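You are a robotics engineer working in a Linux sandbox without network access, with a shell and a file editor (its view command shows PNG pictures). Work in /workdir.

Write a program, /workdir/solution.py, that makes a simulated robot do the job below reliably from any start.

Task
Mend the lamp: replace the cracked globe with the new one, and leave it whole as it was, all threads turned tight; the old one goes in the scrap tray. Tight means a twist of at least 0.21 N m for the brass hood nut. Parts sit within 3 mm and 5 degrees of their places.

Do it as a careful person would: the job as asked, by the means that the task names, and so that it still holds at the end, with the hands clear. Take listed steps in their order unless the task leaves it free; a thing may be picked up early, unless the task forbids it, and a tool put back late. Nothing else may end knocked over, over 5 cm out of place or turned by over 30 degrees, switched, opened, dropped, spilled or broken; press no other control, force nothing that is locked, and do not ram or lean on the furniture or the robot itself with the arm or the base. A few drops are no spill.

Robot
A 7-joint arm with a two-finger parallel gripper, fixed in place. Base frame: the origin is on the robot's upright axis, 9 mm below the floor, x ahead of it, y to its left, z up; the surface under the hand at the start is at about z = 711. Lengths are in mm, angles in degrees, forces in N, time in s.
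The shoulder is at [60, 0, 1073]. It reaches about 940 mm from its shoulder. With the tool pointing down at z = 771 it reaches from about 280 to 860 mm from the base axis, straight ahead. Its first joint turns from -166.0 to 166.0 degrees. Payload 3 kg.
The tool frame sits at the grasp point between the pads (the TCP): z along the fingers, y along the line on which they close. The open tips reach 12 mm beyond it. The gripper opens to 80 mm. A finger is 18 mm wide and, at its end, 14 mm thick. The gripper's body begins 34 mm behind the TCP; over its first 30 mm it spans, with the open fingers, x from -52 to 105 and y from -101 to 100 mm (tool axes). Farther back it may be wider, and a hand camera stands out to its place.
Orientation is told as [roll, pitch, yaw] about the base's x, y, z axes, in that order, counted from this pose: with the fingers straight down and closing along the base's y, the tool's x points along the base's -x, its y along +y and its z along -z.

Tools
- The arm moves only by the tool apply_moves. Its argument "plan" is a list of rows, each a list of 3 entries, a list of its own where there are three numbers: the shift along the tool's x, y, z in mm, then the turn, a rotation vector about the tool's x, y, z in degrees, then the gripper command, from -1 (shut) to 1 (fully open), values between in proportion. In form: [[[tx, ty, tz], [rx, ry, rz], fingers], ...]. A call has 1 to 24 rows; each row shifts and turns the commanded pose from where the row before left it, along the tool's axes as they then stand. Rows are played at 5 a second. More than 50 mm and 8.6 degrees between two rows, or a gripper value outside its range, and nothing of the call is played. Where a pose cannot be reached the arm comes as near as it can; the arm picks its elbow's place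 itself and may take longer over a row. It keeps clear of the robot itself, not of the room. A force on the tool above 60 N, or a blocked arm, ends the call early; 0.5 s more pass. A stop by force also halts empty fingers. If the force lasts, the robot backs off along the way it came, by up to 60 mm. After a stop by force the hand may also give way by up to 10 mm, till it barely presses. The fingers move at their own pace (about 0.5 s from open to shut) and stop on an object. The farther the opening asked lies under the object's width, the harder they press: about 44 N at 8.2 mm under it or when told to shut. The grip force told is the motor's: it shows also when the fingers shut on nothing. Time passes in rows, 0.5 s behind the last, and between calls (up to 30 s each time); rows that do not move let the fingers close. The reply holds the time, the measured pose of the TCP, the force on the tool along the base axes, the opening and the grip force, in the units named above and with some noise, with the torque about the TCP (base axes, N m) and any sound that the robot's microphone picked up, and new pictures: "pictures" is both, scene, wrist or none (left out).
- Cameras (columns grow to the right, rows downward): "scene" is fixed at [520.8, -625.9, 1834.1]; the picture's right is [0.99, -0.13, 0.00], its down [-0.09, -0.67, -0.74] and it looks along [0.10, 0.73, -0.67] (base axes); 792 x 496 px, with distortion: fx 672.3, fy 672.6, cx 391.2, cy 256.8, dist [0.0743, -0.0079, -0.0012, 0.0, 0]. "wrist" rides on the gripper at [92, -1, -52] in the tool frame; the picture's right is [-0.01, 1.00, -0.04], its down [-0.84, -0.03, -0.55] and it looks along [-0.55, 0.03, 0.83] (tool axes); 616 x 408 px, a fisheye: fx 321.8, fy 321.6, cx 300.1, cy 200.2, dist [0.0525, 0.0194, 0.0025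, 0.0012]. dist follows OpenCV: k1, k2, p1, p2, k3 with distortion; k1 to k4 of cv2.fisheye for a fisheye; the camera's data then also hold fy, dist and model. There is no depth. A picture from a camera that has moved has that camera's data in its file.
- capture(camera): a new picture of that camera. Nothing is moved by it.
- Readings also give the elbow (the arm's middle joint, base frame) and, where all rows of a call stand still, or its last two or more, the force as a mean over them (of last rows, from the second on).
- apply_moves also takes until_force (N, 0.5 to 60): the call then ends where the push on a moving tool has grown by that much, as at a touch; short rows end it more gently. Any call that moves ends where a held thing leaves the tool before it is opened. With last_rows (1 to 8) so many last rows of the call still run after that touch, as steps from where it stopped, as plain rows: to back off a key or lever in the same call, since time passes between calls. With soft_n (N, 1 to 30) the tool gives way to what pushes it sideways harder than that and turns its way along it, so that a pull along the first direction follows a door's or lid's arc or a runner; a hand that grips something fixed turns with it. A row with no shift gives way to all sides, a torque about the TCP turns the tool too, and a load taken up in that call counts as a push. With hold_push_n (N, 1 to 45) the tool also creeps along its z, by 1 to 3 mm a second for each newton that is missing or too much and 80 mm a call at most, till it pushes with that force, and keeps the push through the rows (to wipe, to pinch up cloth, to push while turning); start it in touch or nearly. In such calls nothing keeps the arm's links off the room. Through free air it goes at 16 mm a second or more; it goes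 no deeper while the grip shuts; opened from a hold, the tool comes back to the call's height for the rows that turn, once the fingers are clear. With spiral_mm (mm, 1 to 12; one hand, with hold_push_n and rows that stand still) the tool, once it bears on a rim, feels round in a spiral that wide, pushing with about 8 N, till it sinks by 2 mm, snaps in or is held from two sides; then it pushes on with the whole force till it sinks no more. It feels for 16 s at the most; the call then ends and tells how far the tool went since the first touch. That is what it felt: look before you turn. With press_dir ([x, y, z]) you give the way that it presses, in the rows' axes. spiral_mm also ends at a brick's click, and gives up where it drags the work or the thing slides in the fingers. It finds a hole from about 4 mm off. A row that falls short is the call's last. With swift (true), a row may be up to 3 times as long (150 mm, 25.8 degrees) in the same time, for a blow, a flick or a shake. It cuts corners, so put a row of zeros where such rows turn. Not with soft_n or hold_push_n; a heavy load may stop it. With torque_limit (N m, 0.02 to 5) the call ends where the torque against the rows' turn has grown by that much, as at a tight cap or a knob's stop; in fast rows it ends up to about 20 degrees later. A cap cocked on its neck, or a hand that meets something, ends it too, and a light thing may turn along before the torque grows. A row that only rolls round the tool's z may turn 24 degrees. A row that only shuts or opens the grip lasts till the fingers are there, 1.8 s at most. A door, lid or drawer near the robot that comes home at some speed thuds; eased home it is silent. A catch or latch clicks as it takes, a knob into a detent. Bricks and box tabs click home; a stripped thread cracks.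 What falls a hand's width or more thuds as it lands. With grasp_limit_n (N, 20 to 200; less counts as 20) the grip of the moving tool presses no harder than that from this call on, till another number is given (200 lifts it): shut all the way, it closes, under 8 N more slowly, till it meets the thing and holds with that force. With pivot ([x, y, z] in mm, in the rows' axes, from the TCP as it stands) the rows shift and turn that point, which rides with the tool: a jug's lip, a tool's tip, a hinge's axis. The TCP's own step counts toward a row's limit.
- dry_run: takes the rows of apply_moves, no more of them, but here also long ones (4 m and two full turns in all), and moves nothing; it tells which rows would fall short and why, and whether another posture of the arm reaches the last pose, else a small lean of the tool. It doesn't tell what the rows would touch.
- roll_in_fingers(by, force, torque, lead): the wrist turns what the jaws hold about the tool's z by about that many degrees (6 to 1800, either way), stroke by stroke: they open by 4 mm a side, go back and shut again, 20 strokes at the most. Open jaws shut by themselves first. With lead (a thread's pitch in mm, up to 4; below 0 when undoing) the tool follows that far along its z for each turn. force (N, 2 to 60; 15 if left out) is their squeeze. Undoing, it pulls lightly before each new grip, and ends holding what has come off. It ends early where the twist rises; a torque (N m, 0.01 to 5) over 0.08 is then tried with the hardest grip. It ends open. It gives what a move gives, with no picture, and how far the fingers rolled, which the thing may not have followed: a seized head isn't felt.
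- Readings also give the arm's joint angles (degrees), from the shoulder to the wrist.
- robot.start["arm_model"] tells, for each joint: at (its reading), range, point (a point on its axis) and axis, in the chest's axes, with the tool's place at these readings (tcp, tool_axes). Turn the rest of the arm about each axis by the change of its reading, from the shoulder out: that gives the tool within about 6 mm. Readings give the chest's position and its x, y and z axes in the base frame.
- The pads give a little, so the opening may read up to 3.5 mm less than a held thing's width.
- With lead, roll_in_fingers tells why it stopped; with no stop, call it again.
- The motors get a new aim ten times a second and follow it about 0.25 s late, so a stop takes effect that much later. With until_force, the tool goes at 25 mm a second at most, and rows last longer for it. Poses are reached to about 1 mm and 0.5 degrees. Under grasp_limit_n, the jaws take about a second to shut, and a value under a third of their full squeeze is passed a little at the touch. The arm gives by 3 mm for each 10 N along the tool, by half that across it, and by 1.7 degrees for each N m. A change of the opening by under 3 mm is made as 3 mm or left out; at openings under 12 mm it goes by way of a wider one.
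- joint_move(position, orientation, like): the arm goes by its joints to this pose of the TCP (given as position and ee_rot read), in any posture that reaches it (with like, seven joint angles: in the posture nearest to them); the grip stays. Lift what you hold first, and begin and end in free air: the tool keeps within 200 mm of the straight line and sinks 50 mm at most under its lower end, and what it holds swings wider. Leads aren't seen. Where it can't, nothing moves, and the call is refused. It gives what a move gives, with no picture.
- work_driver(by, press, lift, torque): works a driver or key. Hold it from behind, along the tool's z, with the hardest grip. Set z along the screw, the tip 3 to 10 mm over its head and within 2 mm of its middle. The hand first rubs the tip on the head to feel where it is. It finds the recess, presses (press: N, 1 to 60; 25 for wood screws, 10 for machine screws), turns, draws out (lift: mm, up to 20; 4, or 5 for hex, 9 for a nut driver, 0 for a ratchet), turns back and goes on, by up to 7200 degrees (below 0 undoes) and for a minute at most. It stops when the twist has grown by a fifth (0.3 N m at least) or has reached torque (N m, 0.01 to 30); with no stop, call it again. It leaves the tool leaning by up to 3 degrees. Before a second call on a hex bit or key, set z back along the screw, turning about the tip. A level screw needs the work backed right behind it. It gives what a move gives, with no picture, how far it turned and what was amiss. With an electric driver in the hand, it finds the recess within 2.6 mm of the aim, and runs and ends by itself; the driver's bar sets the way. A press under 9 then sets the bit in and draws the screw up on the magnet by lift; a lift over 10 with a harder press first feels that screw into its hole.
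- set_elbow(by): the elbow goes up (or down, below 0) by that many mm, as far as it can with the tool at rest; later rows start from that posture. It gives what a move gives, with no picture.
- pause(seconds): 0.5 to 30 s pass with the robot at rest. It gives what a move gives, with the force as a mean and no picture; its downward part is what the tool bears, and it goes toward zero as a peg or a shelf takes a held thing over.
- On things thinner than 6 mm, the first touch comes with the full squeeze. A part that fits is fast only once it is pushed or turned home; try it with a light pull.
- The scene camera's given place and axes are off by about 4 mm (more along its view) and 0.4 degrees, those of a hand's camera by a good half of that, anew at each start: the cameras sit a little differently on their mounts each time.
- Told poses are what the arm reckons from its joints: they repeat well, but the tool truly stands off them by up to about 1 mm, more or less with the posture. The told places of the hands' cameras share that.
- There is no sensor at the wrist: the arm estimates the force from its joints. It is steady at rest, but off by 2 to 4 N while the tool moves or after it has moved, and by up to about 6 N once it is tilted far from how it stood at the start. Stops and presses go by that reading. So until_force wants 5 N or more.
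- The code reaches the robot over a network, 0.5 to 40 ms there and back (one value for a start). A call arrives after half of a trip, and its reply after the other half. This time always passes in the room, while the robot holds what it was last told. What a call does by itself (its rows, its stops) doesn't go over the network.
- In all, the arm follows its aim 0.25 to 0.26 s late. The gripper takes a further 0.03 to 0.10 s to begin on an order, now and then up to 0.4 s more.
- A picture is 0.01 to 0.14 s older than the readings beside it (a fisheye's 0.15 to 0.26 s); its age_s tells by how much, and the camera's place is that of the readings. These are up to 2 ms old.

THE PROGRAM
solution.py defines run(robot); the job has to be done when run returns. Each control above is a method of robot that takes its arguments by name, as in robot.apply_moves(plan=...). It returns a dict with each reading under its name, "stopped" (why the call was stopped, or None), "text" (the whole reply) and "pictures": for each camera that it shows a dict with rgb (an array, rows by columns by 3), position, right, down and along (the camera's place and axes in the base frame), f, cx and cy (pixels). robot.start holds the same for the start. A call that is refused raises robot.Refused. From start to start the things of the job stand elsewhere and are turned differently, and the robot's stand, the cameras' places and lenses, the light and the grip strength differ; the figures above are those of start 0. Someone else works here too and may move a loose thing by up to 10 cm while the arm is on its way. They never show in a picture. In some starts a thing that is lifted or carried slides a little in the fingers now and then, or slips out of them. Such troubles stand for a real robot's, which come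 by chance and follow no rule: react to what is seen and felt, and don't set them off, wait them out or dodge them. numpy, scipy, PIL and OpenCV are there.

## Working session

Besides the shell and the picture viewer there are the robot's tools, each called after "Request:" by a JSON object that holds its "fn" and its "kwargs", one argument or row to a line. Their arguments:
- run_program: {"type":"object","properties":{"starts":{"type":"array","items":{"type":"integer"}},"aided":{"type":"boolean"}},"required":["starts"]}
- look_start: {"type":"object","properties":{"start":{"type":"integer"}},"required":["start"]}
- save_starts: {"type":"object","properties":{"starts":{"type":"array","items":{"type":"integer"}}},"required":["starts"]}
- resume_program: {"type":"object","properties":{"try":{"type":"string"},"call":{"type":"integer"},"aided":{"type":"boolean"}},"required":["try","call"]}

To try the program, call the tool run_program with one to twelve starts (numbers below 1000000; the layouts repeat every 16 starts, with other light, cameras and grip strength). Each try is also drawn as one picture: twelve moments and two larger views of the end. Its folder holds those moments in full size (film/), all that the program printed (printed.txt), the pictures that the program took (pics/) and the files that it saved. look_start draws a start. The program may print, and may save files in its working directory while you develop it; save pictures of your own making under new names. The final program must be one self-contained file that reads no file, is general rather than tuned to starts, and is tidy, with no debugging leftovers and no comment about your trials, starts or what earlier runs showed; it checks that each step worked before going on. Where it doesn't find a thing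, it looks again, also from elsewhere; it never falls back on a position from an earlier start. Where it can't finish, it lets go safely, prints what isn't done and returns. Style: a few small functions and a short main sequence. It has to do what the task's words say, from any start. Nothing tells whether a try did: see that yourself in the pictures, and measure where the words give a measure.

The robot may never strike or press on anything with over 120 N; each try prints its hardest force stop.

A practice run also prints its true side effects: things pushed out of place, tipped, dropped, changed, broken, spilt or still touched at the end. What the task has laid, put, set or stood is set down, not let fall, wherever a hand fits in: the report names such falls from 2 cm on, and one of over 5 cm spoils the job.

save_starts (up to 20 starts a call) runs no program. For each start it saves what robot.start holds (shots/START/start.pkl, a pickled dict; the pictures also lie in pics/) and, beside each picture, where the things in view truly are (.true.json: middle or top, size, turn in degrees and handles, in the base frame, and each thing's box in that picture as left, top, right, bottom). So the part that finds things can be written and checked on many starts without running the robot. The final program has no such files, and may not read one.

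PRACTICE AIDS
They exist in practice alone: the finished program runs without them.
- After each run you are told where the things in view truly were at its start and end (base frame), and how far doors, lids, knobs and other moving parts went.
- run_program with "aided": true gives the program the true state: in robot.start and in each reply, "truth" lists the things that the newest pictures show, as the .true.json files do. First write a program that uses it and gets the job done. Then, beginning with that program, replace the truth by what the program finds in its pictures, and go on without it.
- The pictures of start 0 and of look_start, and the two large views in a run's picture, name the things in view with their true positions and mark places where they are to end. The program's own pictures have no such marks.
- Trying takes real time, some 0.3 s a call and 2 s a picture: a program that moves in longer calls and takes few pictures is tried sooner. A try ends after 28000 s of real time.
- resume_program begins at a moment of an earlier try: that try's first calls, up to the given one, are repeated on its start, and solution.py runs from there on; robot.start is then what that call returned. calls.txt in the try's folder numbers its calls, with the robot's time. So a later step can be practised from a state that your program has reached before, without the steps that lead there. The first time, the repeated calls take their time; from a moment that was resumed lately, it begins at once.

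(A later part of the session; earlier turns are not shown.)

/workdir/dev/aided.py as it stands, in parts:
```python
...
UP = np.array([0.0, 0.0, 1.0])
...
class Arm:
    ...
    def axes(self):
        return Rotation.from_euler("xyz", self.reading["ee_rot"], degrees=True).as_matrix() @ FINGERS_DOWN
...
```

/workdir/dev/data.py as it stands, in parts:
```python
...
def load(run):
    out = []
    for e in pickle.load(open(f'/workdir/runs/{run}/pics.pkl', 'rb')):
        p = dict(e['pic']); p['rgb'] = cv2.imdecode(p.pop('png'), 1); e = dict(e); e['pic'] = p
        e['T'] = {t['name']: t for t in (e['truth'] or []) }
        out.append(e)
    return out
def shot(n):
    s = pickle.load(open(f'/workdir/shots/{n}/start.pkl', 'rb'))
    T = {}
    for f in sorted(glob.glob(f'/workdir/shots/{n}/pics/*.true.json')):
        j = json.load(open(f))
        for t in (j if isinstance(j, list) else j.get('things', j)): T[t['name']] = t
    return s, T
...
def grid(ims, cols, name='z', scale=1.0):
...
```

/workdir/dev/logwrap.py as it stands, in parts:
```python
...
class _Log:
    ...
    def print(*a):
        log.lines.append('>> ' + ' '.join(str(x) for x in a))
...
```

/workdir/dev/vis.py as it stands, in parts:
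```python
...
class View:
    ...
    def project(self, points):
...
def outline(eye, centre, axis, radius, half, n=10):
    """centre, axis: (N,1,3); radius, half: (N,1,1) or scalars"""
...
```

View /workdir/pics/z.png

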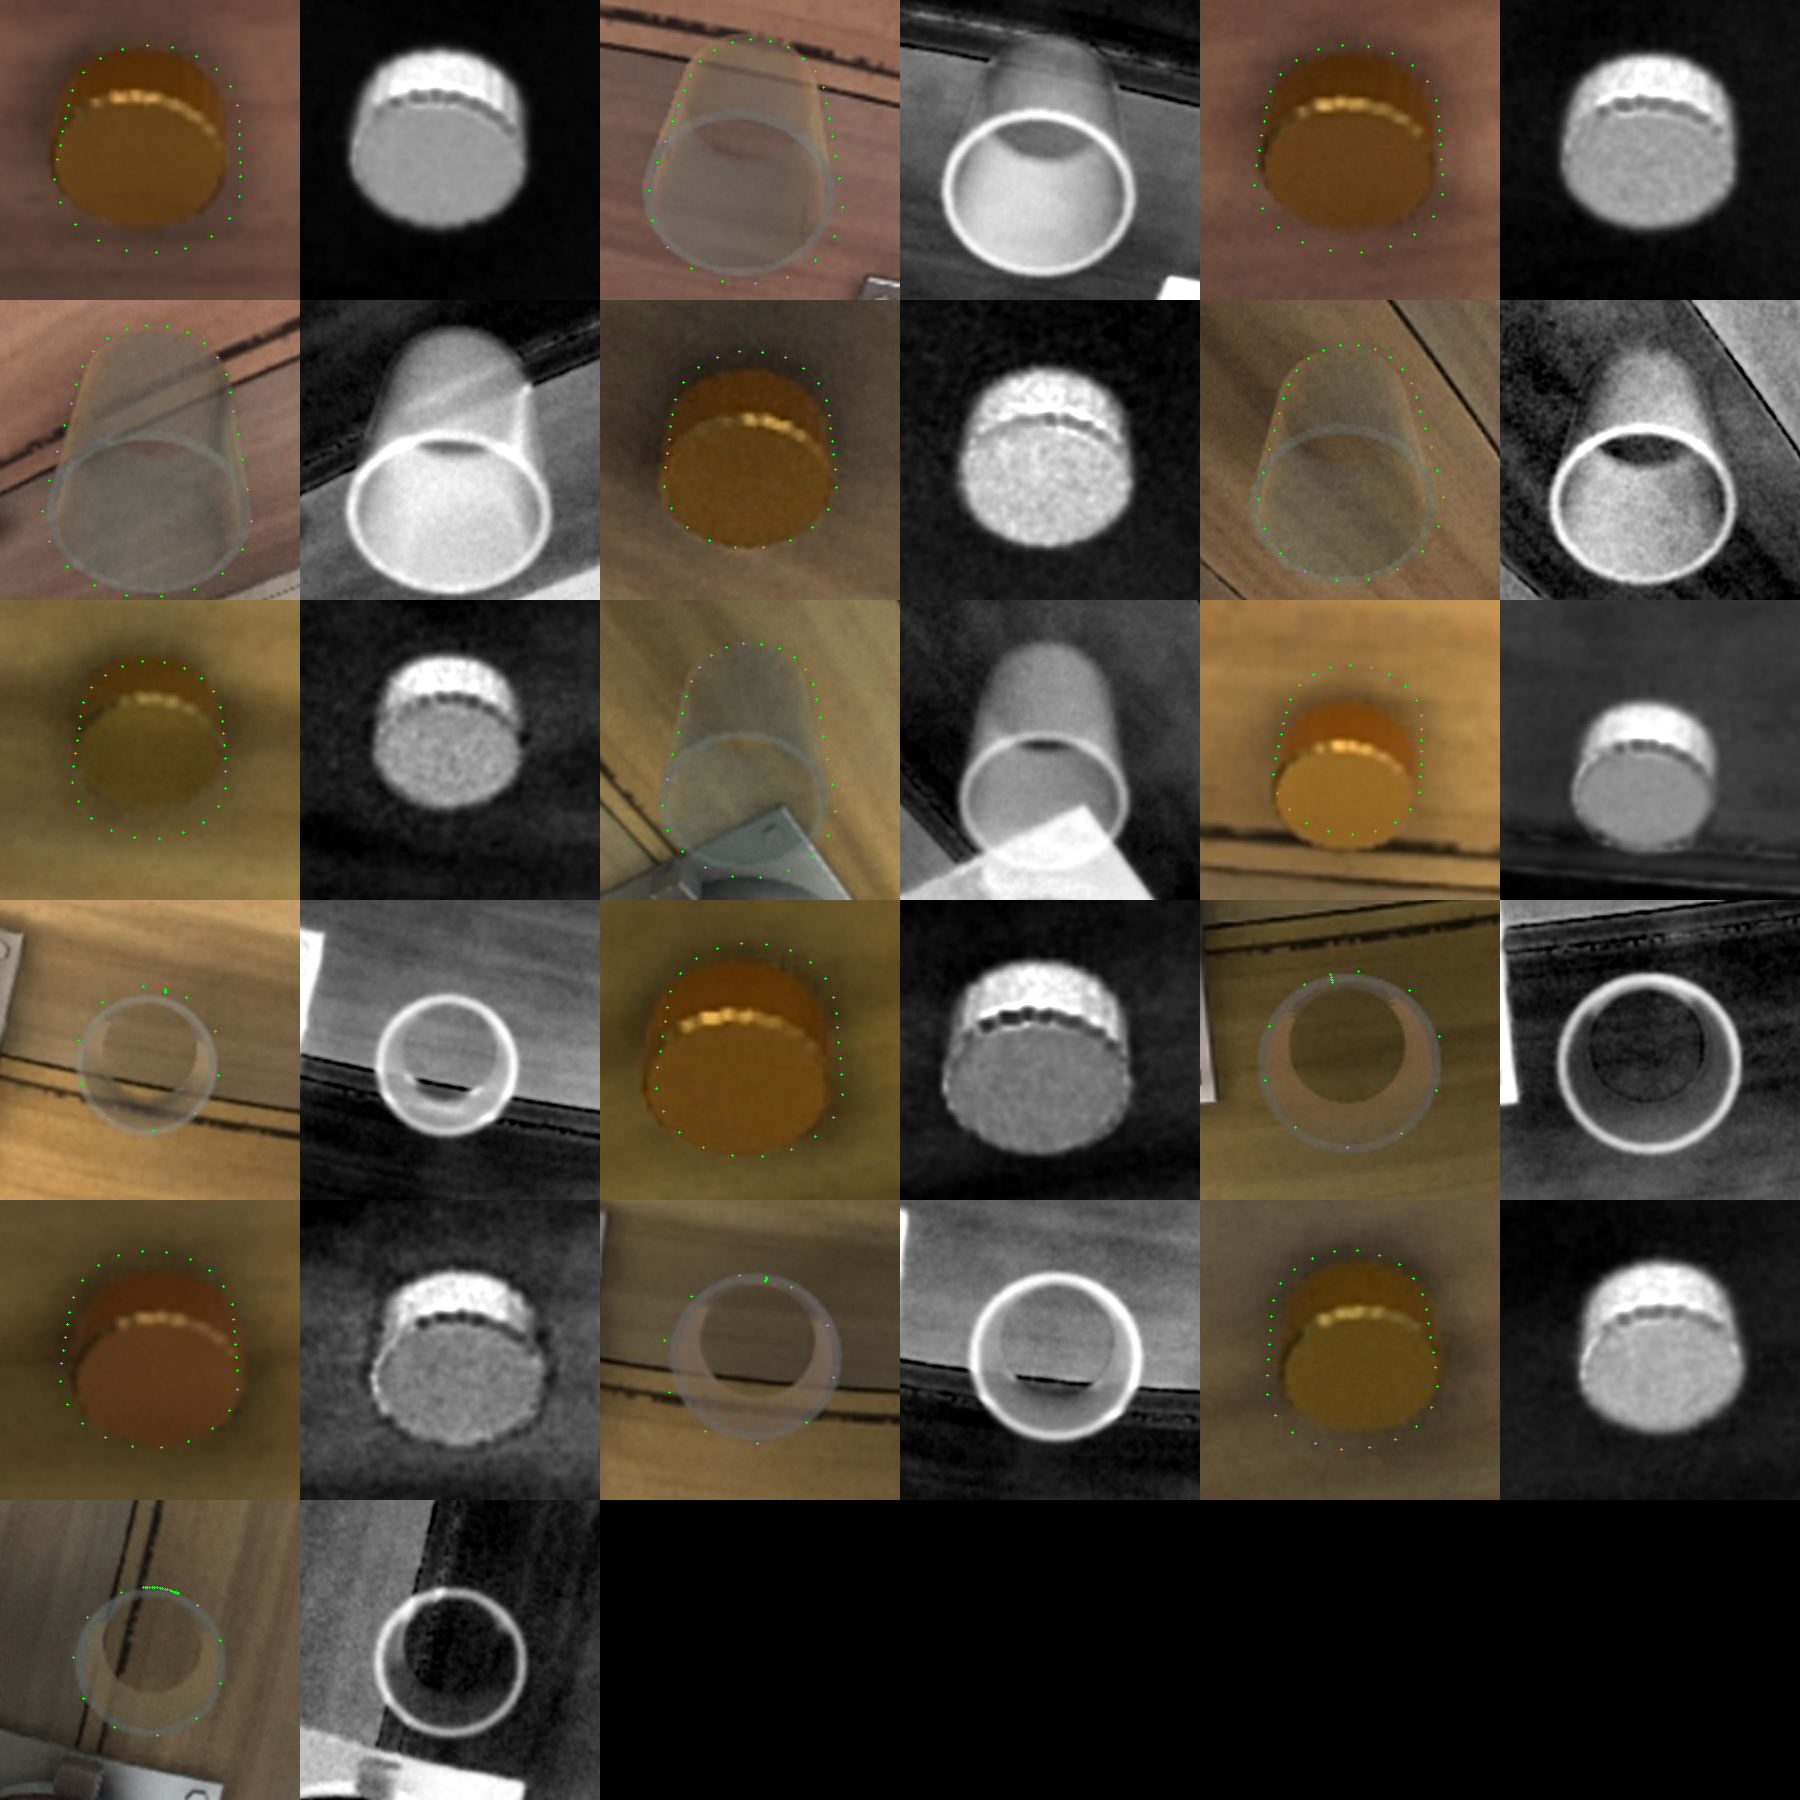

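```bash
cd /workdir && cat >> dev/data.py <<'EOF'
RUNS=['007_start1','007_start5','007_start8','007_start10','008_start2','008_start3','008_start6','008_start15']+[f'011_start{r}' for r in (4,7,9,11,12,13,14,24)]
def lamp_truth(d):
    T = {}
    for e in d[:6][::-1]: T.update(e['T'])
    return lamp_of(T)
def lamp_of(T):
    tz = T['new globe']['foot_top_z'][0] if 'new globe' in T else None
    z = T['cracked globe']['foot_top_z'] + T['lamp hood']['foot_top_z'] + T['brass hood nut']['foot_top_z'][1:]
    h = [123, 196, 190, 216.3, 233.5]
    if tz is not None: z.append(tz); h.append(0)
    sz, tz = np.polyfit(h, z, 1)
    return np.array([*T['lamp hood']['centre'][:2], tz]), T['lamp hood']['size'][0] / 80, sz
EOF
cat > dev/t4.py <<'EOF'
import sys; sys.path.insert(0,'dev')
from data import *; from vis import *
ims=[]
for r in RUNS[:8]:
    d=load(r); base,sxy,sz=lamp_truth(d); v=View(d[6]['pic']); z=3
    px=v.project(base+130*UP); M=np.array([[z,0,z*(75-px[0])],[0,z,z*(140-px[1])]],float)
    a=cv2.warpAffine(d[6]['pic']['rgb'],M,(150*z,320*z),flags=cv2.INTER_CUBIC)
    for R,z0,z1 in ((55,14,60),(40,190,193),(17,205,216.3),(13,216.3,233.5)):
        o=v.project(outline(v.eye,(base+UP*sz*(z0+z1)/2)[None,None],UP[None,None],R*sxy,sz*(z1-z0)/2))[0]
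        for p in o@M[:,:2].T+M[:,2]: cv2.circle(a,tuple(np.round(p).astype(int)),2,(0,255,0),-1)
    ims.append(a[::-1,::-1])
grid(ims,4)
EOF
python dev/t4.py
```

```text
(no output)
```

View /workdir/pics/z.png

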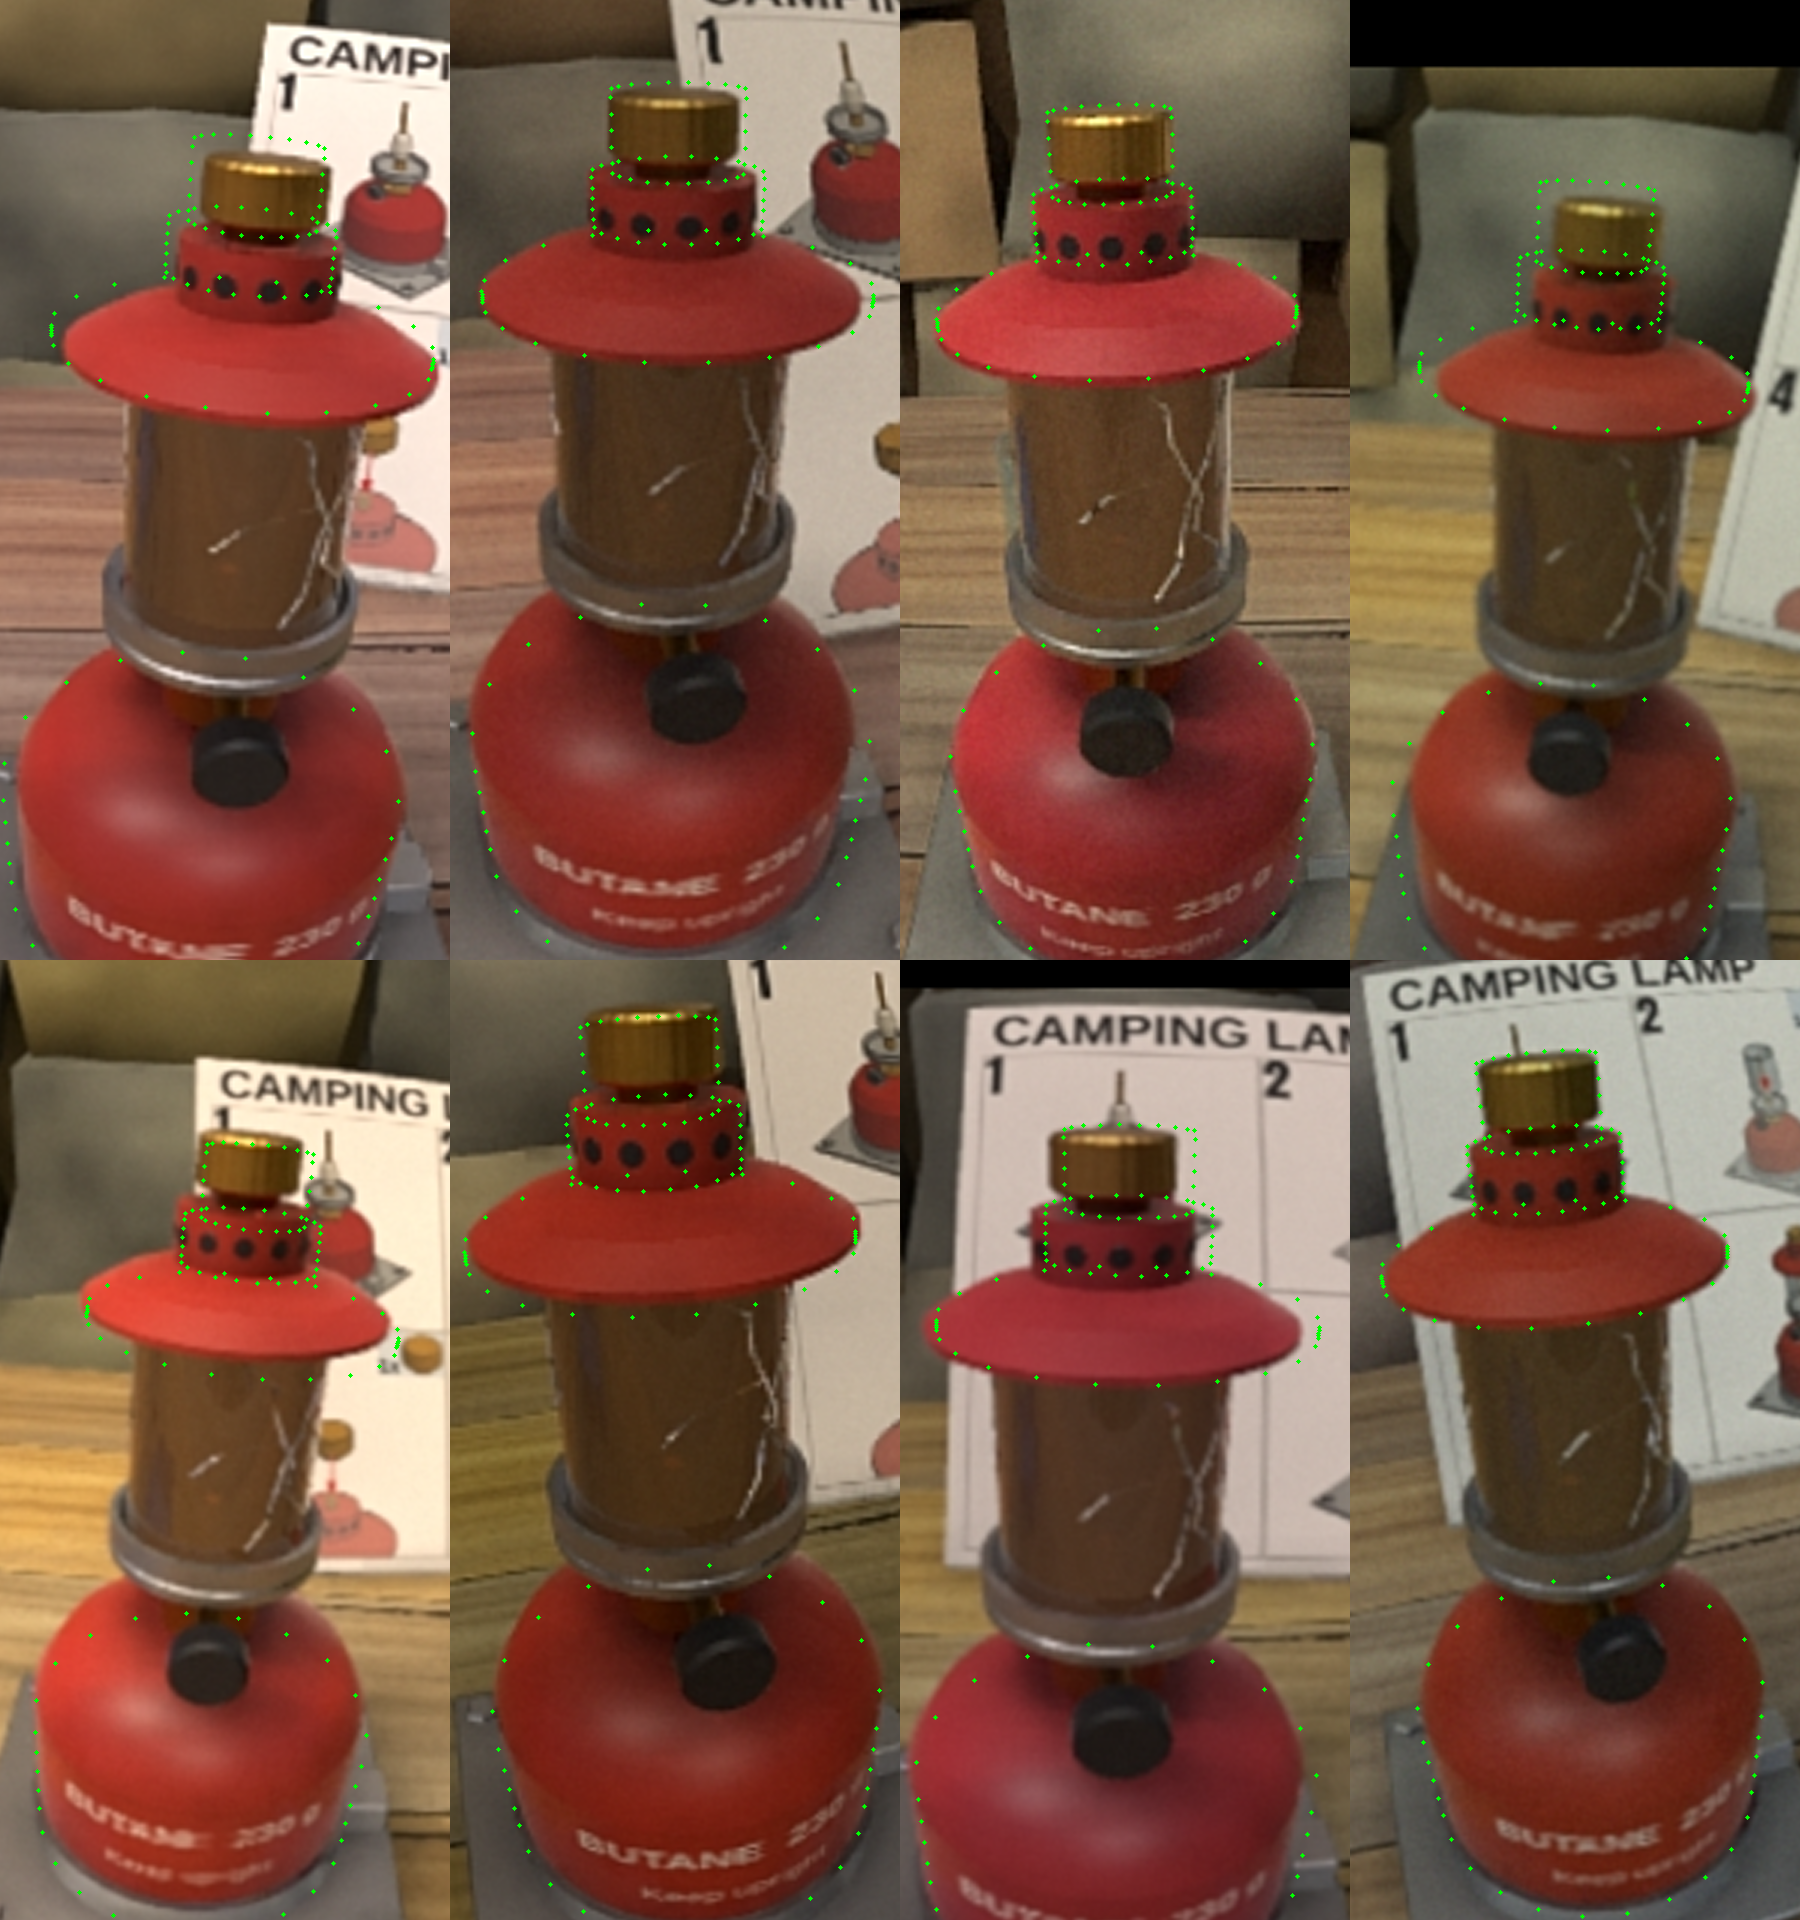

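```bash
cd /workdir && cat > dev/t5.py <<'EOF'
import sys; sys.path.insert(0,'dev')
from data import *; from vis import *
def crop(img,px,R,S=200):
    z=S/2/R; M=np.array([[z,0,z*(R-px[0])],[0,z,z*(R-px[1])]],float)
    return cv2.warpAffine(img,M,(S,S),flags=cv2.INTER_CUBIC,borderMode=cv2.BORDER_REPLICATE)
def norm(cc):
    lo,hi=np.percentile(cc,[1,99]); return (np.clip((cc-lo)/(hi-lo),0,1)*255).astype(np.uint8)
ims=[]
for r in RUNS[8:]+['007_start1','007_start5','008_start2']:
    d=load(r); n='cracked globe'
    es=[e for e in d if (e['where'].endswith('fallen '+n) or e['where'].endswith('parked old')) and e['cam']=='wrist' and n in e['T']]
    for e in ([es[0],es[-1]] if len(es)>1 else es):
        v=View(e['pic']); t=e['T'][n]; c=np.array(t['centre']); px=v.project(c); R=75*300/np.linalg.norm(c-v.eye)
        if not (0<px[0]<616 and 0<px[1]<408): continue
        ims+=[crop(e['pic']['rgb'],px,R)]+[norm(crop(v.colour@np.float32(w),px,R)) for w in ((1,-1,0),(0,1,-1),(-1,-1,0))]
grid(ims,8)
EOF
python dev/t5.py
```

```text
(no output)
```

View /workdir/pics/z.png

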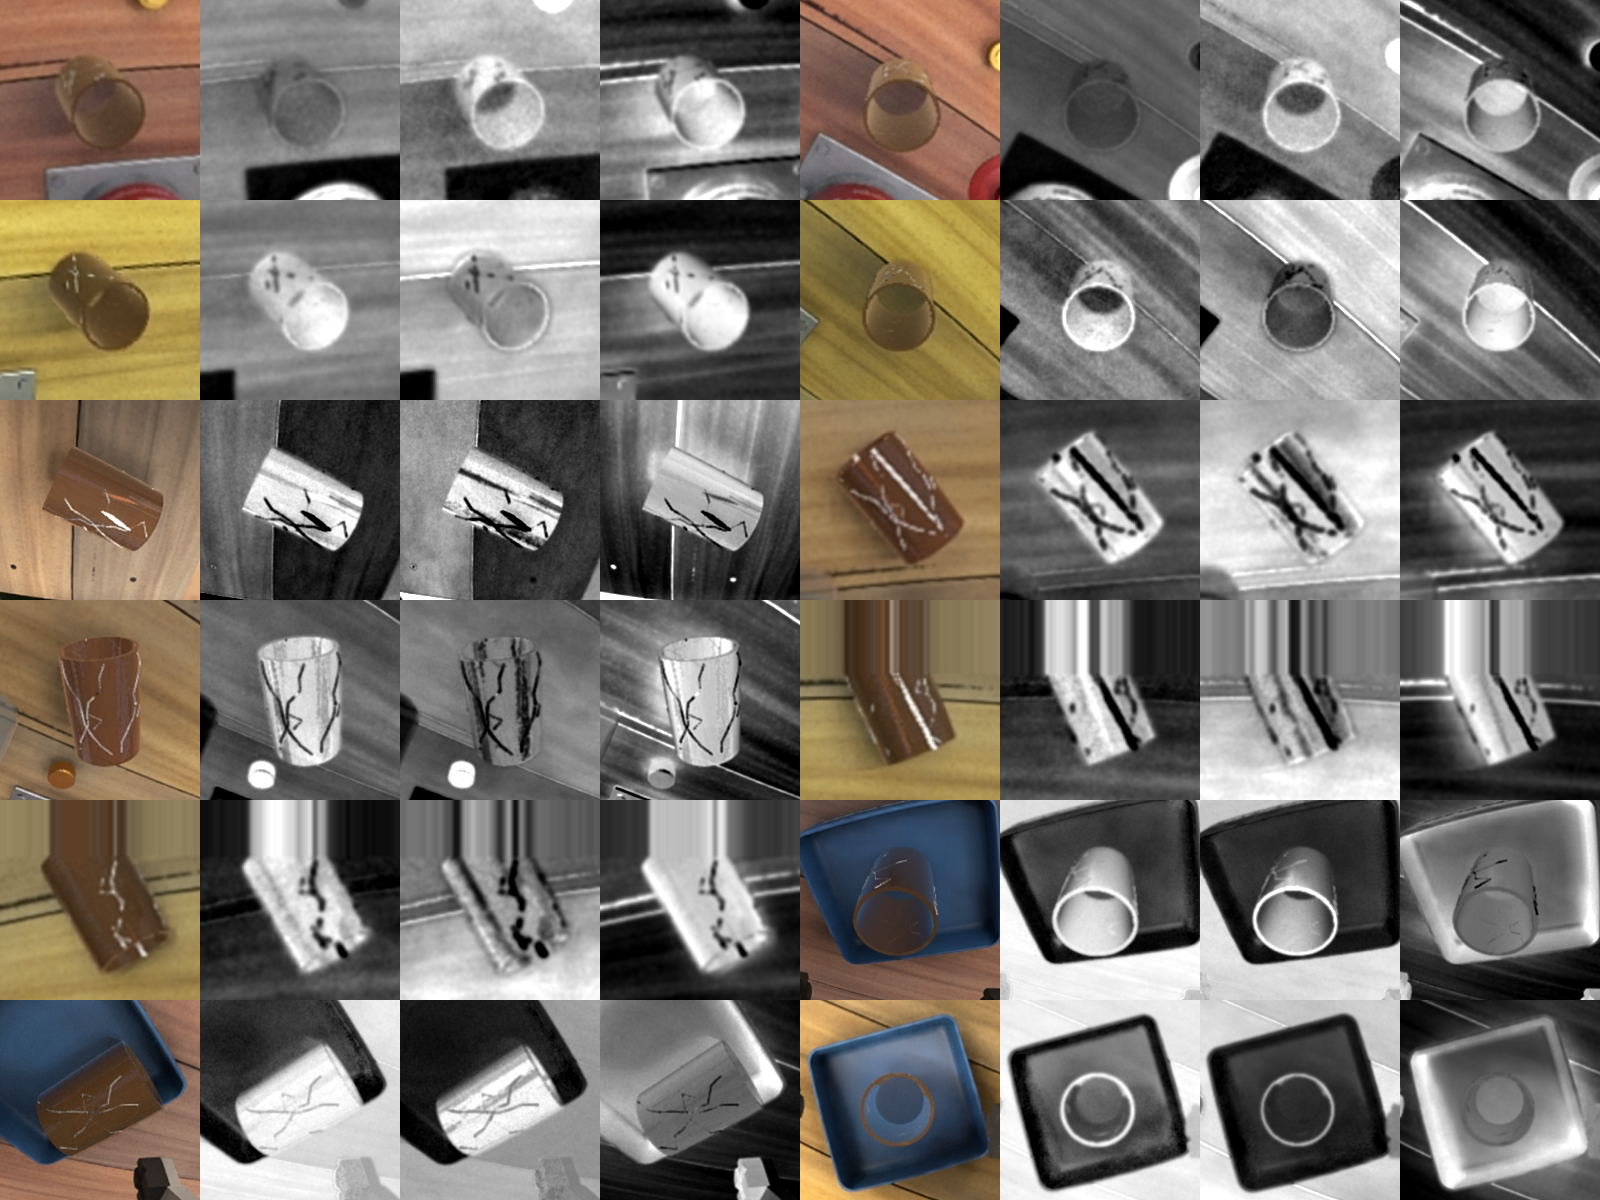

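```bash
cd /workdir && cat > dev/vis.py <<'EOF'
from dataclasses import dataclass

import cv2
import numpy as np
from scipy.spatial.transform import Rotation

UP = np.array([0.0, 0.0, 1.0])
RED, BRASS, BLUE, GLASS = (2.6, 0.1), (0.8, 1.2), (-1.0, -0.5), (-0.3, -0.1)


def unit(v):
    return v / (np.linalg.norm(v, axis=-1, keepdims=True) + 1e-9)


def grid(*ranges):
    return np.stack(np.meshgrid(*ranges, indexing="ij"), -1).reshape(-1, len(ranges)).astype(float)


class View:
    """A picture with its camera; hue holds two log colour ratios, which shade does not change."""

    def __init__(self, picture, shift=(0, 0, 0)):
        self.lens = picture
        self.axes = np.array([picture["right"], picture["down"], picture["along"]], float).T
        self.eye = picture["position"] + self.axes @ shift
        self.rgb = cv2.GaussianBlur(picture["rgb"].astype(np.float32), (0, 0), 0.7)
        self.hue = np.log(self.rgb + 10) @ np.float32([[2, 0], [-2, 1], [0, -1]])

    def project(self, points):
        lens = self.lens
        x, y, z = np.moveaxis(np.float32((points - self.eye) @ self.axes), -1, 0)
        side = np.sqrt(x * x + y * y) + 1e-6
        ray, terms = np.minimum(np.arctan2(side, z), 1.4), lens["dist"][:4]
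        if lens["model"] != "fisheye":
            ray, terms = np.tan(np.minimum(ray, 0.9)), terms[:2]
        gain = ray * np.polyval(np.float32([*terms[::-1], 1]), ray * ray) / side
        return np.float32(np.stack([lens["cx"] + lens["f"] * gain * x, lens["cy"] + lens["fy"] * gain * y], -1))

    def read(self, image, points):
        return cv2.remap(image, self.project(points), None, cv2.INTER_LINEAR, borderValue=(np.nan,) * 3)

    def unlike(self, hue, points):
        return np.linalg.norm(self.read(self.hue, points) - np.float32(hue), axis=-1)


def outline(eye, centre, axis, radius, half, n):
    t = np.linspace(-1, 1, 2 * n + 1)[1::2, None]
    along = np.sum((eye - centre) * axis, -1, keepdims=True)
    across = eye - centre - along * axis
    u = unit(across); v = np.cross(axis, u)
    graze = np.arccos(np.minimum(1, radius / np.linalg.norm(across, axis=-1, keepdims=True)))
    ends = [np.where(e * along > half, np.pi + t * (np.pi - graze), t * graze) for e in (-1, 1)]
    s = (t[::2] + t[1::2]) / 2
    angle = np.concatenate(ends + [graze + 0 * s, -graze + 0 * s], 1).astype(np.float32)
    level = np.concatenate([0 * t - 1, 0 * t + 1, s, s])
    radial = np.cos(angle) * u + np.sin(angle) * v
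    points = centre + radius * radial + level * half * axis
    out = radial + np.trunc(level) * axis
    return points, unit(out)


def match(view, shape, pose, blur, n=10):
    """pose rows: x y z, tilt x, tilt y, width, height, shift x y z"""
    foot, scale, shift = pose[:, None, :3], pose[:, None, 5:7], pose[:, None, 7:]
    axis = Rotation.from_rotvec(pose[:, [3, 4, 4]] * [1, 1, 0], degrees=True).apply(UP)[:, None]
    foot = foot - shift @ view.axes.T
    band = blur + 1.3 * np.linalg.norm(foot + shape[-1][3] * UP - view.eye, axis=-1, keepdims=True) / view.lens["f"]
    scores = []
    for hue, radius, low, high, k in shape:
        centre = foot + axis * scale[..., 1:] * (low + high) / 2
        band = blur + 1.3 * np.linalg.norm(centre - view.eye, axis=-1, keepdims=True) / view.lens["f"]
        points, out = outline(view.eye, centre, axis, radius * scale[..., :1], scale[..., 1:] * (high - low) / 2, n)
        step = view.unlike(hue, points + band * out) - view.unlike(hue, points - band * out)
        scores.append(np.nan_to_num(step / (abs(step) + k)).mean(1))
    return np.mean(scores, 0)


def refine(views, shape, pose, spread, blur, rounds=16, count=150):
    random = np.random.default_rng(0)
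    pose, cover = np.array(pose, float), np.diag(np.square(spread, dtype=float))
    for b in blur * np.linspace(1, 0, rounds) ** 2:
        trial = random.multivariate_normal(pose, cover, count)
        score = np.mean([match(view, shape, trial, b) for view in views], 0)
        best = trial[np.argsort(-score)[:count // 8]]
        cover = 0.3 * cover + 0.7 * (best - pose).T @ (best - pose) / len(best)
        pose = best.mean(0)
    return pose, np.array([match(view, shape, pose[None], 0)[0] for view in views])

LAMP = [(RED, 54, 14, 62, .5), (RED, 40, 190, 193, .5), (BRASS, 13, 219.5, 233, .3)]

def guess_lamp(views, hand):
    spots = grid(np.arange(-300, 950, 20), np.arange(-900, 901, 20), hand[2] - np.arange(280, 650, 20))
    spots = spots[abs(np.hypot(spots[:, 0], spots[:, 1]) - 650) < 320]
    score = np.zeros(len(spots))
    for view in views:
        red = np.float32(np.clip(view.hue[..., 0] - 0.9, 0, 0.6) / 0.6)
        for a in range(0, len(spots), 30000):
            s = spots[a:a + 30000]
            side = unit(np.cross(s - view.eye, UP))[:, None]
            probe = np.array([[-35, 45, 1], [35, 45, 1], [0, 35, 1], [-22, 197, 1], [22, 197, 1], [-80, 45, -1], [80, 45, -1], [-60, 197, -1], [60, 197, -1]], float)
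            score[a:a + 30000] += np.nan_to_num(view.read(red, s[:, None] + probe[:, :1] * side + probe[:, 1:2] * UP)) @ probe[:, 2]
    best = spots[score >= score.max() - 0.3]
    return np.median(best, 0), score.max(), np.ptp(best, axis=0)
EOF
cat > dev/t6.py <<'EOF'
import sys,time; sys.path.insert(0,'dev')
import data; from data import load,RUNS,lamp_truth,lamp_of,shot; from vis import *
np.set_printoptions(precision=2,suppress=True,linewidth=170)
for n in range(16):
    s,T=shot(n); base,sxy,sz=lamp_of(T); t=time.time()
    V=[View(p) for p in s['pictures'].values()]
    g,sc,ptp=guess_lamp(V,s['position']); t1=time.time()
    p,q=refine(V,LAMP[:2],[*g,0,0,1,1,0,0,0],[20,20,20,0,0,.05,.05,0,0,0],15)
    print(n,g-base,round(sc,1),ptp,'|',p[:3]-base,p[5:7]-[sxy,sz],q,round(t1-t,1),round(time.time()-t1,1), round(s['position'][2]-base[2]))
EOF
python dev/t6.py
```

```text
0 [ -8.    -2.   -11.05] 8.7 [ 0. 20.  0.] | [-8.51 -4.45  9.58] [-0.04 -0.05] [0.55 0.57] 0.1 0.1 469
1 [  0.     2.   -22.67] 9.9 [20.  0. 20.] | [-2.12 -0.85 -0.56] [-0.04 -0.03] [0.53 0.6 ] 0.1 0.1 407
2 [-4.   -7.   -3.17] 9.3 [0. 0. 0.] | [-1.33 -0.59 10.41] [-0.02 -0.04] [0.57 0.57] 0.1 0.1 417
3 [-7.    0.   -8.58] 9.6 [ 0. 20. 20.] | [-5.29 -0.44  6.25] [-0.03 -0.04] [0.56 0.58] 0.1 0.1 471
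4 [ 1.    2.   -6.57] 10.0 [20.  0. 20.] | [-1.65 -0.64  2.81] [-0.04 -0.03] [0.57 0.56] 0.1 0.1 463
5 [ 1.    3.   -6.42] 9.3 [20.  0. 20.] | [ 2.16 -0.17  3.  ] [-0.04 -0.03] [0.52 0.61] 0.1 0.1 464
6 [ -2.     0.   -28.16] 9.8 [ 0.  0. 20.] | [-6.39  0.66  6.5 ] [-0.05 -0.03] [0.37 0.53] 0.1 0.1 482
7 [-6.  12.  -9.1] 9.2 [0. 0. 0.] | [-3.36  1.46  4.53] [-0.03 -0.04] [0.57 0.59] 0.1 0.1 451
8 [-4.    4.   -1.96] 9.1 [ 0.  0. 20.] | [ 0.23  4.74 10.41] [ 0.01 -0.07] [0.54 0.4 ] 0.1 0.1 488
9 [ 2.   -8.    1.33] 9.9 [20.  0.  0.] | [-1.22  1.18  6.04] [-0.02 -0.04] [0.6  0.59] 0.1 0.1 421
10 [ 22.     5.   -41.47] 8.2 [0. 0. 0.] | [ 8.32 -1.12 -5.39] [-0.03 -0.03] [0.55 0.58] 0.1 0.1 399
11 [ -6.    -5.   -28.26] 7.5 [40. 20. 20.] | [ 2.74 -3.85  8.02] [-0.02 -0.04] [0.55 0.57] 0.1 0.1 452
12 [-13.     0.    18.12] 8.5 [0. 0. 0.] | [0.25 0.58 6.31] [-0.04 -0.06] [0.52 0.43] 0.1 0.1 498
13 [-11.    -5.     7.26] 9.8 [0. 0. 0.] | [ 2.19  6.04 -0.1 ] [-0.02 -0.01] [0.49 0.49] 0.1 0.1 467
14 [-15.    -3.     4.34] 10.0 [20. 20. 20.] | [-2.02  2.95 -3.04] [-0.03 -0.01] [0.56 0.53] 0.1 0.1 484
15 [ 25.   -10.   -21.54] 10.0 [60.  0. 40.] | [ 4.4  -1.74  0.12] [-0.02 -0.03] [0.56 0.61] 0.1 0.1 478
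```

```bash
cd /workdir && cat > dev/t7.py <<'EOF'
import sys,time,pickle; sys.path.insert(0,'dev')
import data; from data import load,RUNS,lamp_truth,lamp_of,shot; from vis import *
np.set_printoptions(precision=2,suppress=True,linewidth=170)
E=[]; out={}
for r in RUNS+['008_start5','008_start10']:
    d=load(r); base,sxy,sz=lamp_truth(d); t=time.time()
    S=[View(e['pic']) for e in d[:5]]; C=[View(e['pic']) for e in d[7:11]]
    g,sc,ptp=guess_lamp(S,d[0]['reading']['position'])
    p,q=refine(S[1:],LAMP[:2],[*g,0,0,1,1,0,0,0],[20,20,20,0,0,.05,.05,0,0,0],15)
    e0=p[:3]+233.5*p[6]*UP-base-233.5*sz*UP
    p,q=refine(C,LAMP,p,[3,3,4,0,0,.02,.02,2,2,0],4,rounds=30,count=250)
    sh=C[-1].axes@p[7:]
    e=np.r_[p[:3]-base,p[2]+233.5*p[6]-base[2]-233.5*sz,100*(p[5:7]-[sxy,sz])]; E.append(e); out[r]=p
    print(r,e0,'|',e,p[7:],q,round(time.time()-t,1))
print(np.mean(E,0),np.std(E,0))
EOF
python dev/t7.py
```

```text
007_start1 [-1.26 -2.2  -6.75] | [  3.     1.52 -87.39 -38.48  19.52  20.95] [  3.92 -25.45   0.  ] [0.5  0.46 0.5  0.51] 0.9
007_start5 [ 1.37  1.9  -7.09] | [ -3.01  -1.74  94.33  36.75 -27.47 -24.66] [-1.29 31.81  0.  ] [0.48 0.48 0.49 0.51] 0.8
007_start8 [-1.5  -0.44 -4.18] | [-2.21 -0.76 24.69 11.57 -6.13 -5.62] [2.26 8.52 0.  ] [0.48 0.5  0.54 0.51] 0.8
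007_start10 [ 0.65 -2.75 -6.92] | [ 0.41 -1.01 15.48  2.53 -6.16 -5.55] [0.35 6.47 0.  ] [0.49 0.46 0.46 0.45] 0.8
008_start2 [ 8.47 -2.2  -7.66] | [-0.7  -0.02  9.6   1.33 -2.32 -3.54] [ 0.4  -1.14  0.  ] [0.43 0.46 0.47 0.55] 0.8
008_start3 [-1.07  0.43 -1.38] | [ -1.88  -0.63  71.33  29.06 -18.71 -18.1 ] [ 2.02 21.86  0.  ] [0.51 0.51 0.54 0.55] 0.8
008_start6 [ 4.31  2.67 -7.33] | [ 0.46 -0.25  5.45 -0.7  -2.83 -2.63] [-1.43  0.37  0.  ] [0.45 0.47 0.42 0.47] 0.8
008_start15 [-0.32 -2.83 -2.45] | [ 0.79 -0.24 -1.52  0.   -1.53  0.65] [-0.79  1.02  0.  ] [0.45 0.51 0.46 0.51] 0.8
011_start4 [ 0.64  1.39 -3.88] | [-0.19  0.44  8.99  2.88 -3.44 -2.62] [0.41 1.19 0.  ] [0.49 0.52 0.5  0.48] 0.8
011_start7 [  6.46  -2.45 -10.82] | [-0.2   0.54 -0.78 -3.15 -1.95 -1.02] [ 0.11 -1.89  0.  ] [0.48 0.45 0.42 0.49] 0.8
011_start9 [-2.65  0.56 -3.4 ] | [-0.26  1.12 12.46  4.6  -4.25 -3.37] [-1.25  5.33  0.  ] [0.46 0.48 0.5  0.49] 0.8
011_start11 [-1.11 -5.5  -0.98] | [-0.45 -0.77  7.33  3.56 -2.31 -1.61] [0.66 5.07 0.  ] [0.49 0.51 0.53 0.51] 0.8
011_start12 [ 1.43  3.23 -6.74] | [ 0.07  1.1  -0.9  -1.96 -2.2  -0.45] [-2.48 -0.04  0.  ] [0.52 0.52 0.53 0.5 ] 0.9
011_start13 [-0.79  1.4  -7.42] | [-0.35 -0.08  4.95 -1.09 -3.57 -2.59] [-0.73  1.83  0.  ] [0.47 0.51 0.5  0.47] 0.9
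011_start14 [-0.24  1.18 -6.82] | [-0.58  0.52  5.03  0.41 -3.15 -1.98] [-1.1   2.84  0.  ] [0.51 0.52 0.5  0.5 ] 0.8
011_start24 [-1.85  0.17 -4.63] | [-1.8   0.08  6.23  2.75 -2.65 -1.49] [-0.21  2.77  0.  ] [0.49 0.5  0.48 0.48] 0.8
008_start5 [ 2.36  2.72 -7.33] | [  0.82   2.05 -50.69 -25.51  11.23  10.78] [  1.16 -17.2    0.  ] [0.5  0.41 0.46 0.51] 0.8
008_start10 [ 0.65 -2.75 -6.92] | [  1.42   0.04 -26.31 -14.11   3.11   5.22] [ 0.73 -5.81  0.  ] [0.49 0.43 0.45 0.43] 0.8
[-0.26  0.11  5.46  0.58 -3.04 -2.09] [ 1.36  0.92 37.79 16.21  9.48  9.3 ]
```

```bash
cd /workdir && cat > dev/t7.py <<'EOF'
import sys,time,pickle; sys.path.insert(0,'dev')
import data; from data import load,RUNS,lamp_truth,lamp_of,shot; from vis import *
np.set_printoptions(precision=2,suppress=True,linewidth=170)
DD={}
for r in RUNS+['008_start5','008_start10']:
    d=load(r); DD[r]=(lamp_truth(d),[View(e['pic']) for e in d[6:11]])
shape=[list(s) for s in LAMP]
P={r:[*b,0,0,sxy,sz,0,0,0] for r,((b,sxy,sz),C) in DD.items()}
for it in range(3):
    for r,(_,C) in DD.items():
        P[r],q=refine(C,shape,P[r],[.7,.7,0,0,0,0,0,2,2,2],3,rounds=20)
    for i in range(3):
        for j in (1,2,3,1,2,3):
            xs=shape[i][j]+np.linspace(-1,1,21)*(1 if j==1 else 3); sc=[]
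            for x in xs:
                s=list(shape[i]); s[j]=x; sc.append(np.mean([match(v,[s],P[r][None],0)[0] for r,(_,C) in DD.items() for v in C]))
            shape[i][j]=round(float(xs[np.argmax(sc)]),2)
    print(shape, np.mean([p[7:] for p in P.values()],0), np.std([p[7:] for p in P.values()],0))
E=[]; out={}
for r,((base,sxy,sz),C) in DD.items():
    p,q=refine(C[1:],shape,[*(base+[3,-3,0]),0,0,sxy*.97,sz,0,0,0],[3,3,0,0,0,.03,0,2,2,2],4,rounds=24,count=200)
    e=np.r_[p[:2]-base[:2],100*(p[5]-sxy)]; E.append(e); out[r]=p
    print(r,e,p[7:],P[r][7:],q)
print(np.mean(E,0),np.std(E,0)); pickle.dump(out,open('dev/calib.pkl','wb'))
EOF
python dev/t7.py
```

```text
[[(2.6, 0.1), 54.0, 17.3, 62.0, 0.5], [(2.6, 0.1), 40.1, 189.4, 191.8, 0.5], [(0.8, 1.2), 12.7, 220.7, 233.0, 0.3]] [-0.14  0.77 -3.36] [1.04 1.41 2.69]
[[(2.6, 0.1), 53.9, 17.9, 62.3, 0.5], [(2.6, 0.1), 40.0, 189.4, 191.8, 0.5], [(0.8, 1.2), 12.7, 220.7, 233.0, 0.3]] [-0.14  0.85 -3.11] [1.05 1.46 2.63]
[[(2.6, 0.1), 53.8, 18.2, 62.6, 0.5], [(2.6, 0.1), 40.0, 189.7, 191.8, 0.5], [(0.8, 1.2), 12.7, 220.7, 233.0, 0.3]] [-0.15  0.92 -2.84] [1.05 1.46 2.62]
007_start1 [ 0.01 -0.14 -0.28] [ 1.11  2.38 -3.49] [ 1.19  2.2  -3.77] [0.53 0.48 0.49 0.53]
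007_start5 [-0.45  0.72 -0.67] [ 0.29  2.45 -4.79] [ 0.28  2.16 -6.41] [0.51 0.48 0.49 0.55]
007_start8 [-1.84 -0.12 -0.62] [2.16 0.7  2.13] [2.12 0.55 1.25] [0.55 0.52 0.55 0.55]
007_start10 [ 0.95 -0.3  -1.02] [ 0.02  2.94 -5.65] [-0.08  2.44 -7.61] [0.5  0.46 0.46 0.46]
008_start2 [-0.29  0.14  1.39] [ 0.69 -2.85 -4.11] [ 0.43 -2.97 -2.03] [0.46 0.46 0.49 0.57]
008_start3 [0.54 0.89 0.16] [0.63 0.2  0.79] [0.65 0.17 1.1 ] [0.55 0.54 0.56 0.59]
008_start6 [ 0.67  0.02 -0.16] [-1.25 -0.21 -3.57] [-1.49 -0.42 -3.54] [0.49 0.48 0.44 0.48]
008_start15 [ 0.88 -0.39 -0.66] [-0.81  1.13 -0.41] [-0.79  0.67 -0.9 ] [0.49 0.52 0.5  0.54]
011_start4 [ 0.03  0.63 -0.58] [ 0.25 -0.97 -0.49] [ 0.27 -0.98 -1.12] [0.5  0.53 0.53 0.54]
011_start7 [-0.14  0.42 -1.13] [-0.18 -0.31 -2.84] [-0.28 -0.52 -4.11] [0.49 0.47 0.43 0.55]
011_start9 [-0.07  1.28 -0.57] [-0.93  1.89  0.33] [-0.86  1.68 -0.4 ] [0.47 0.48 0.53 0.54]
011_start11 [-0.33 -0.64 -0.49] [0.9  2.7  1.03] [0.89 2.27 0.24] [0.5  0.51 0.55 0.55]
011_start12 [ 0.2   1.08 -0.42] [-2.52  0.88 -3.3 ] [-2.4   0.48 -3.93] [0.53 0.53 0.57 0.57]
011_start13 [-0.24  0.1  -0.54] [-0.64  1.81 -3.76] [-0.77  1.92 -4.31] [0.49 0.52 0.51 0.53]
011_start14 [-0.48  0.3  -0.96] [-1.2   2.28 -1.56] [-1.25  2.24 -2.66] [0.52 0.53 0.54 0.55]
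011_start24 [-1.79  0.26 -0.29] [-0.46  0.76 -0.23] [-0.91  0.85 -0.82] [0.51 0.52 0.51 0.54]
008_start5 [-0.68  0.9  -0.14] [ 0.52  1.08 -4.94] [ 0.43  0.79 -5.23] [0.52 0.46 0.45 0.55]
008_start10 [ 0.57 -0.52 -1.4 ] [ 0.01  3.63 -4.59] [-0.06  2.95 -6.94] [0.49 0.45 0.44 0.45]
[-0.14  0.26 -0.47] [0.75 0.55 0.58]
```

```bash
cd /workdir && python - <<'EOF'
s=open('dev/t7.py').read()
s=s.replace("    for i in range(3):\n        for j","    m=np.mean([p[7:] for p in list(P.values())[:16]],0); print('mean',m)\n    for r in P: P[r][7:]-=m\n    for i in range(3):\n        for j").replace("for it in range(3)","for it in range(4)")
open('dev/t7.py','w').write(s)
EOF
python dev/t7.py
```

```text
mean [-0.17  0.64 -2.93]
[[(2.6, 0.1), 53.4, 17.9, 62.0, 0.5], [(2.6, 0.1), 39.7, 187.9, 190.3, 0.5], [(0.8, 1.2), 12.6, 218.9, 231.2, 0.3]] [ 0.04  0.14 -0.43] [1.04 1.41 2.69]
mean [-0.19 -0.01  0.01]
[[(2.6, 0.1), 53.4, 18.5, 62.3, 0.5], [(2.6, 0.1), 39.7, 188.2, 190.3, 0.5], [(0.8, 1.2), 12.6, 218.9, 231.2, 0.3]] [ 0.05  0.13 -0.38] [1.04 1.52 2.56]
mean [-0.18  0.04  0.11]
[[(2.6, 0.1), 53.4, 18.8, 62.3, 0.5], [(2.6, 0.1), 39.7, 188.2, 190.3, 0.5], [(0.8, 1.2), 12.6, 218.9, 231.2, 0.3]] [ 0.05  0.14 -0.38] [1.04 1.51 2.55]
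mean [-0.18  0.04  0.12]
[[(2.6, 0.1), 53.4, 18.5, 62.3, 0.5], [(2.6, 0.1), 39.7, 188.2, 190.3, 0.5], [(0.8, 1.2), 12.6, 218.9, 231.2, 0.3]] [ 0.05  0.14 -0.38] [1.04 1.51 2.54]
007_start1 [-0.09 -0.22 -0.42] [ 1.08  1.63 -0.82] [ 1.35  1.42 -1.19] [0.53 0.48 0.49 0.53]
007_start5 [-0.56  0.63 -0.82] [ 0.18  1.67 -1.94] [ 0.36  1.3  -3.69] [0.51 0.48 0.49 0.55]
007_start8 [-1.91 -0.22 -0.74] [ 2.06 -0.13  4.74] [ 2.23 -0.31  3.75] [0.55 0.52 0.55 0.55]
007_start10 [ 0.86 -0.41 -1.1 ] [ 0.22  2.49 -3.09] [ 0.34  1.94 -5.22] [0.5  0.46 0.46 0.46]
008_start2 [-0.4   0.13  1.25] [ 0.72 -3.73 -1.5 ] [ 0.66 -3.83  0.45] [0.45 0.46 0.49 0.57]
008_start3 [ 0.41  0.82 -0.01] [ 0.57 -0.6   3.55] [ 0.79 -0.74  3.32] [0.55 0.54 0.56 0.59]
008_start6 [ 0.55 -0.05 -0.28] [-1.39 -0.79 -1.01] [-1.44 -0.98 -1.01] [0.49 0.48 0.44 0.48]
008_start15 [ 0.77 -0.45 -0.67] [-0.99  0.36  2.19] [-0.78 -0.07  1.8 ] [0.49 0.52 0.5  0.54]
011_start4 [-0.03  0.61 -0.34] [ 0.24 -1.99  1.58] [ 0.45 -1.98  1.22] [0.5  0.53 0.53 0.54]
011_start7 [-0.24  0.48 -1.11] [-0.01 -0.97 -0.6 ] [ 0.08 -1.23 -1.91] [0.49 0.47 0.43 0.54]
011_start9 [-0.13  1.2  -0.51] [-1.    1.08  2.62] [-0.78  0.91  1.99] [0.47 0.48 0.54 0.54]
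011_start11 [-0.39 -0.7  -0.48] [0.97 1.96 3.15] [1.16 1.52 2.34] [0.5  0.51 0.55 0.55]
011_start12 [ 0.11  1.08 -0.3 ] [-2.46  0.03 -0.92] [-2.13 -0.31 -1.32] [0.53 0.54 0.57 0.57]
011_start13 [-0.28  0.04 -0.41] [-0.68  0.97 -1.36] [-0.63  1.11 -1.75] [0.49 0.52 0.52 0.53]
011_start14 [-0.53  0.38 -0.95] [-1.11  1.26  0.78] [-0.95  1.24 -0.27] [0.52 0.53 0.54 0.55]
011_start24 [-1.83  0.18 -0.18] [-0.47 -0.12  1.88] [-0.7   0.    1.51] [0.51 0.52 0.52 0.54]
008_start5 [-0.79  0.81 -0.31] [ 0.4   0.29 -2.03] [ 0.51 -0.06 -2.47] [0.53 0.46 0.44 0.55]
008_start10 [ 0.54 -0.61 -1.44] [ 0.24  3.17 -2.05] [ 0.34  2.53 -4.38] [0.49 0.45 0.44 0.45]
[-0.22  0.21 -0.49] [0.74 0.56 0.56]
```

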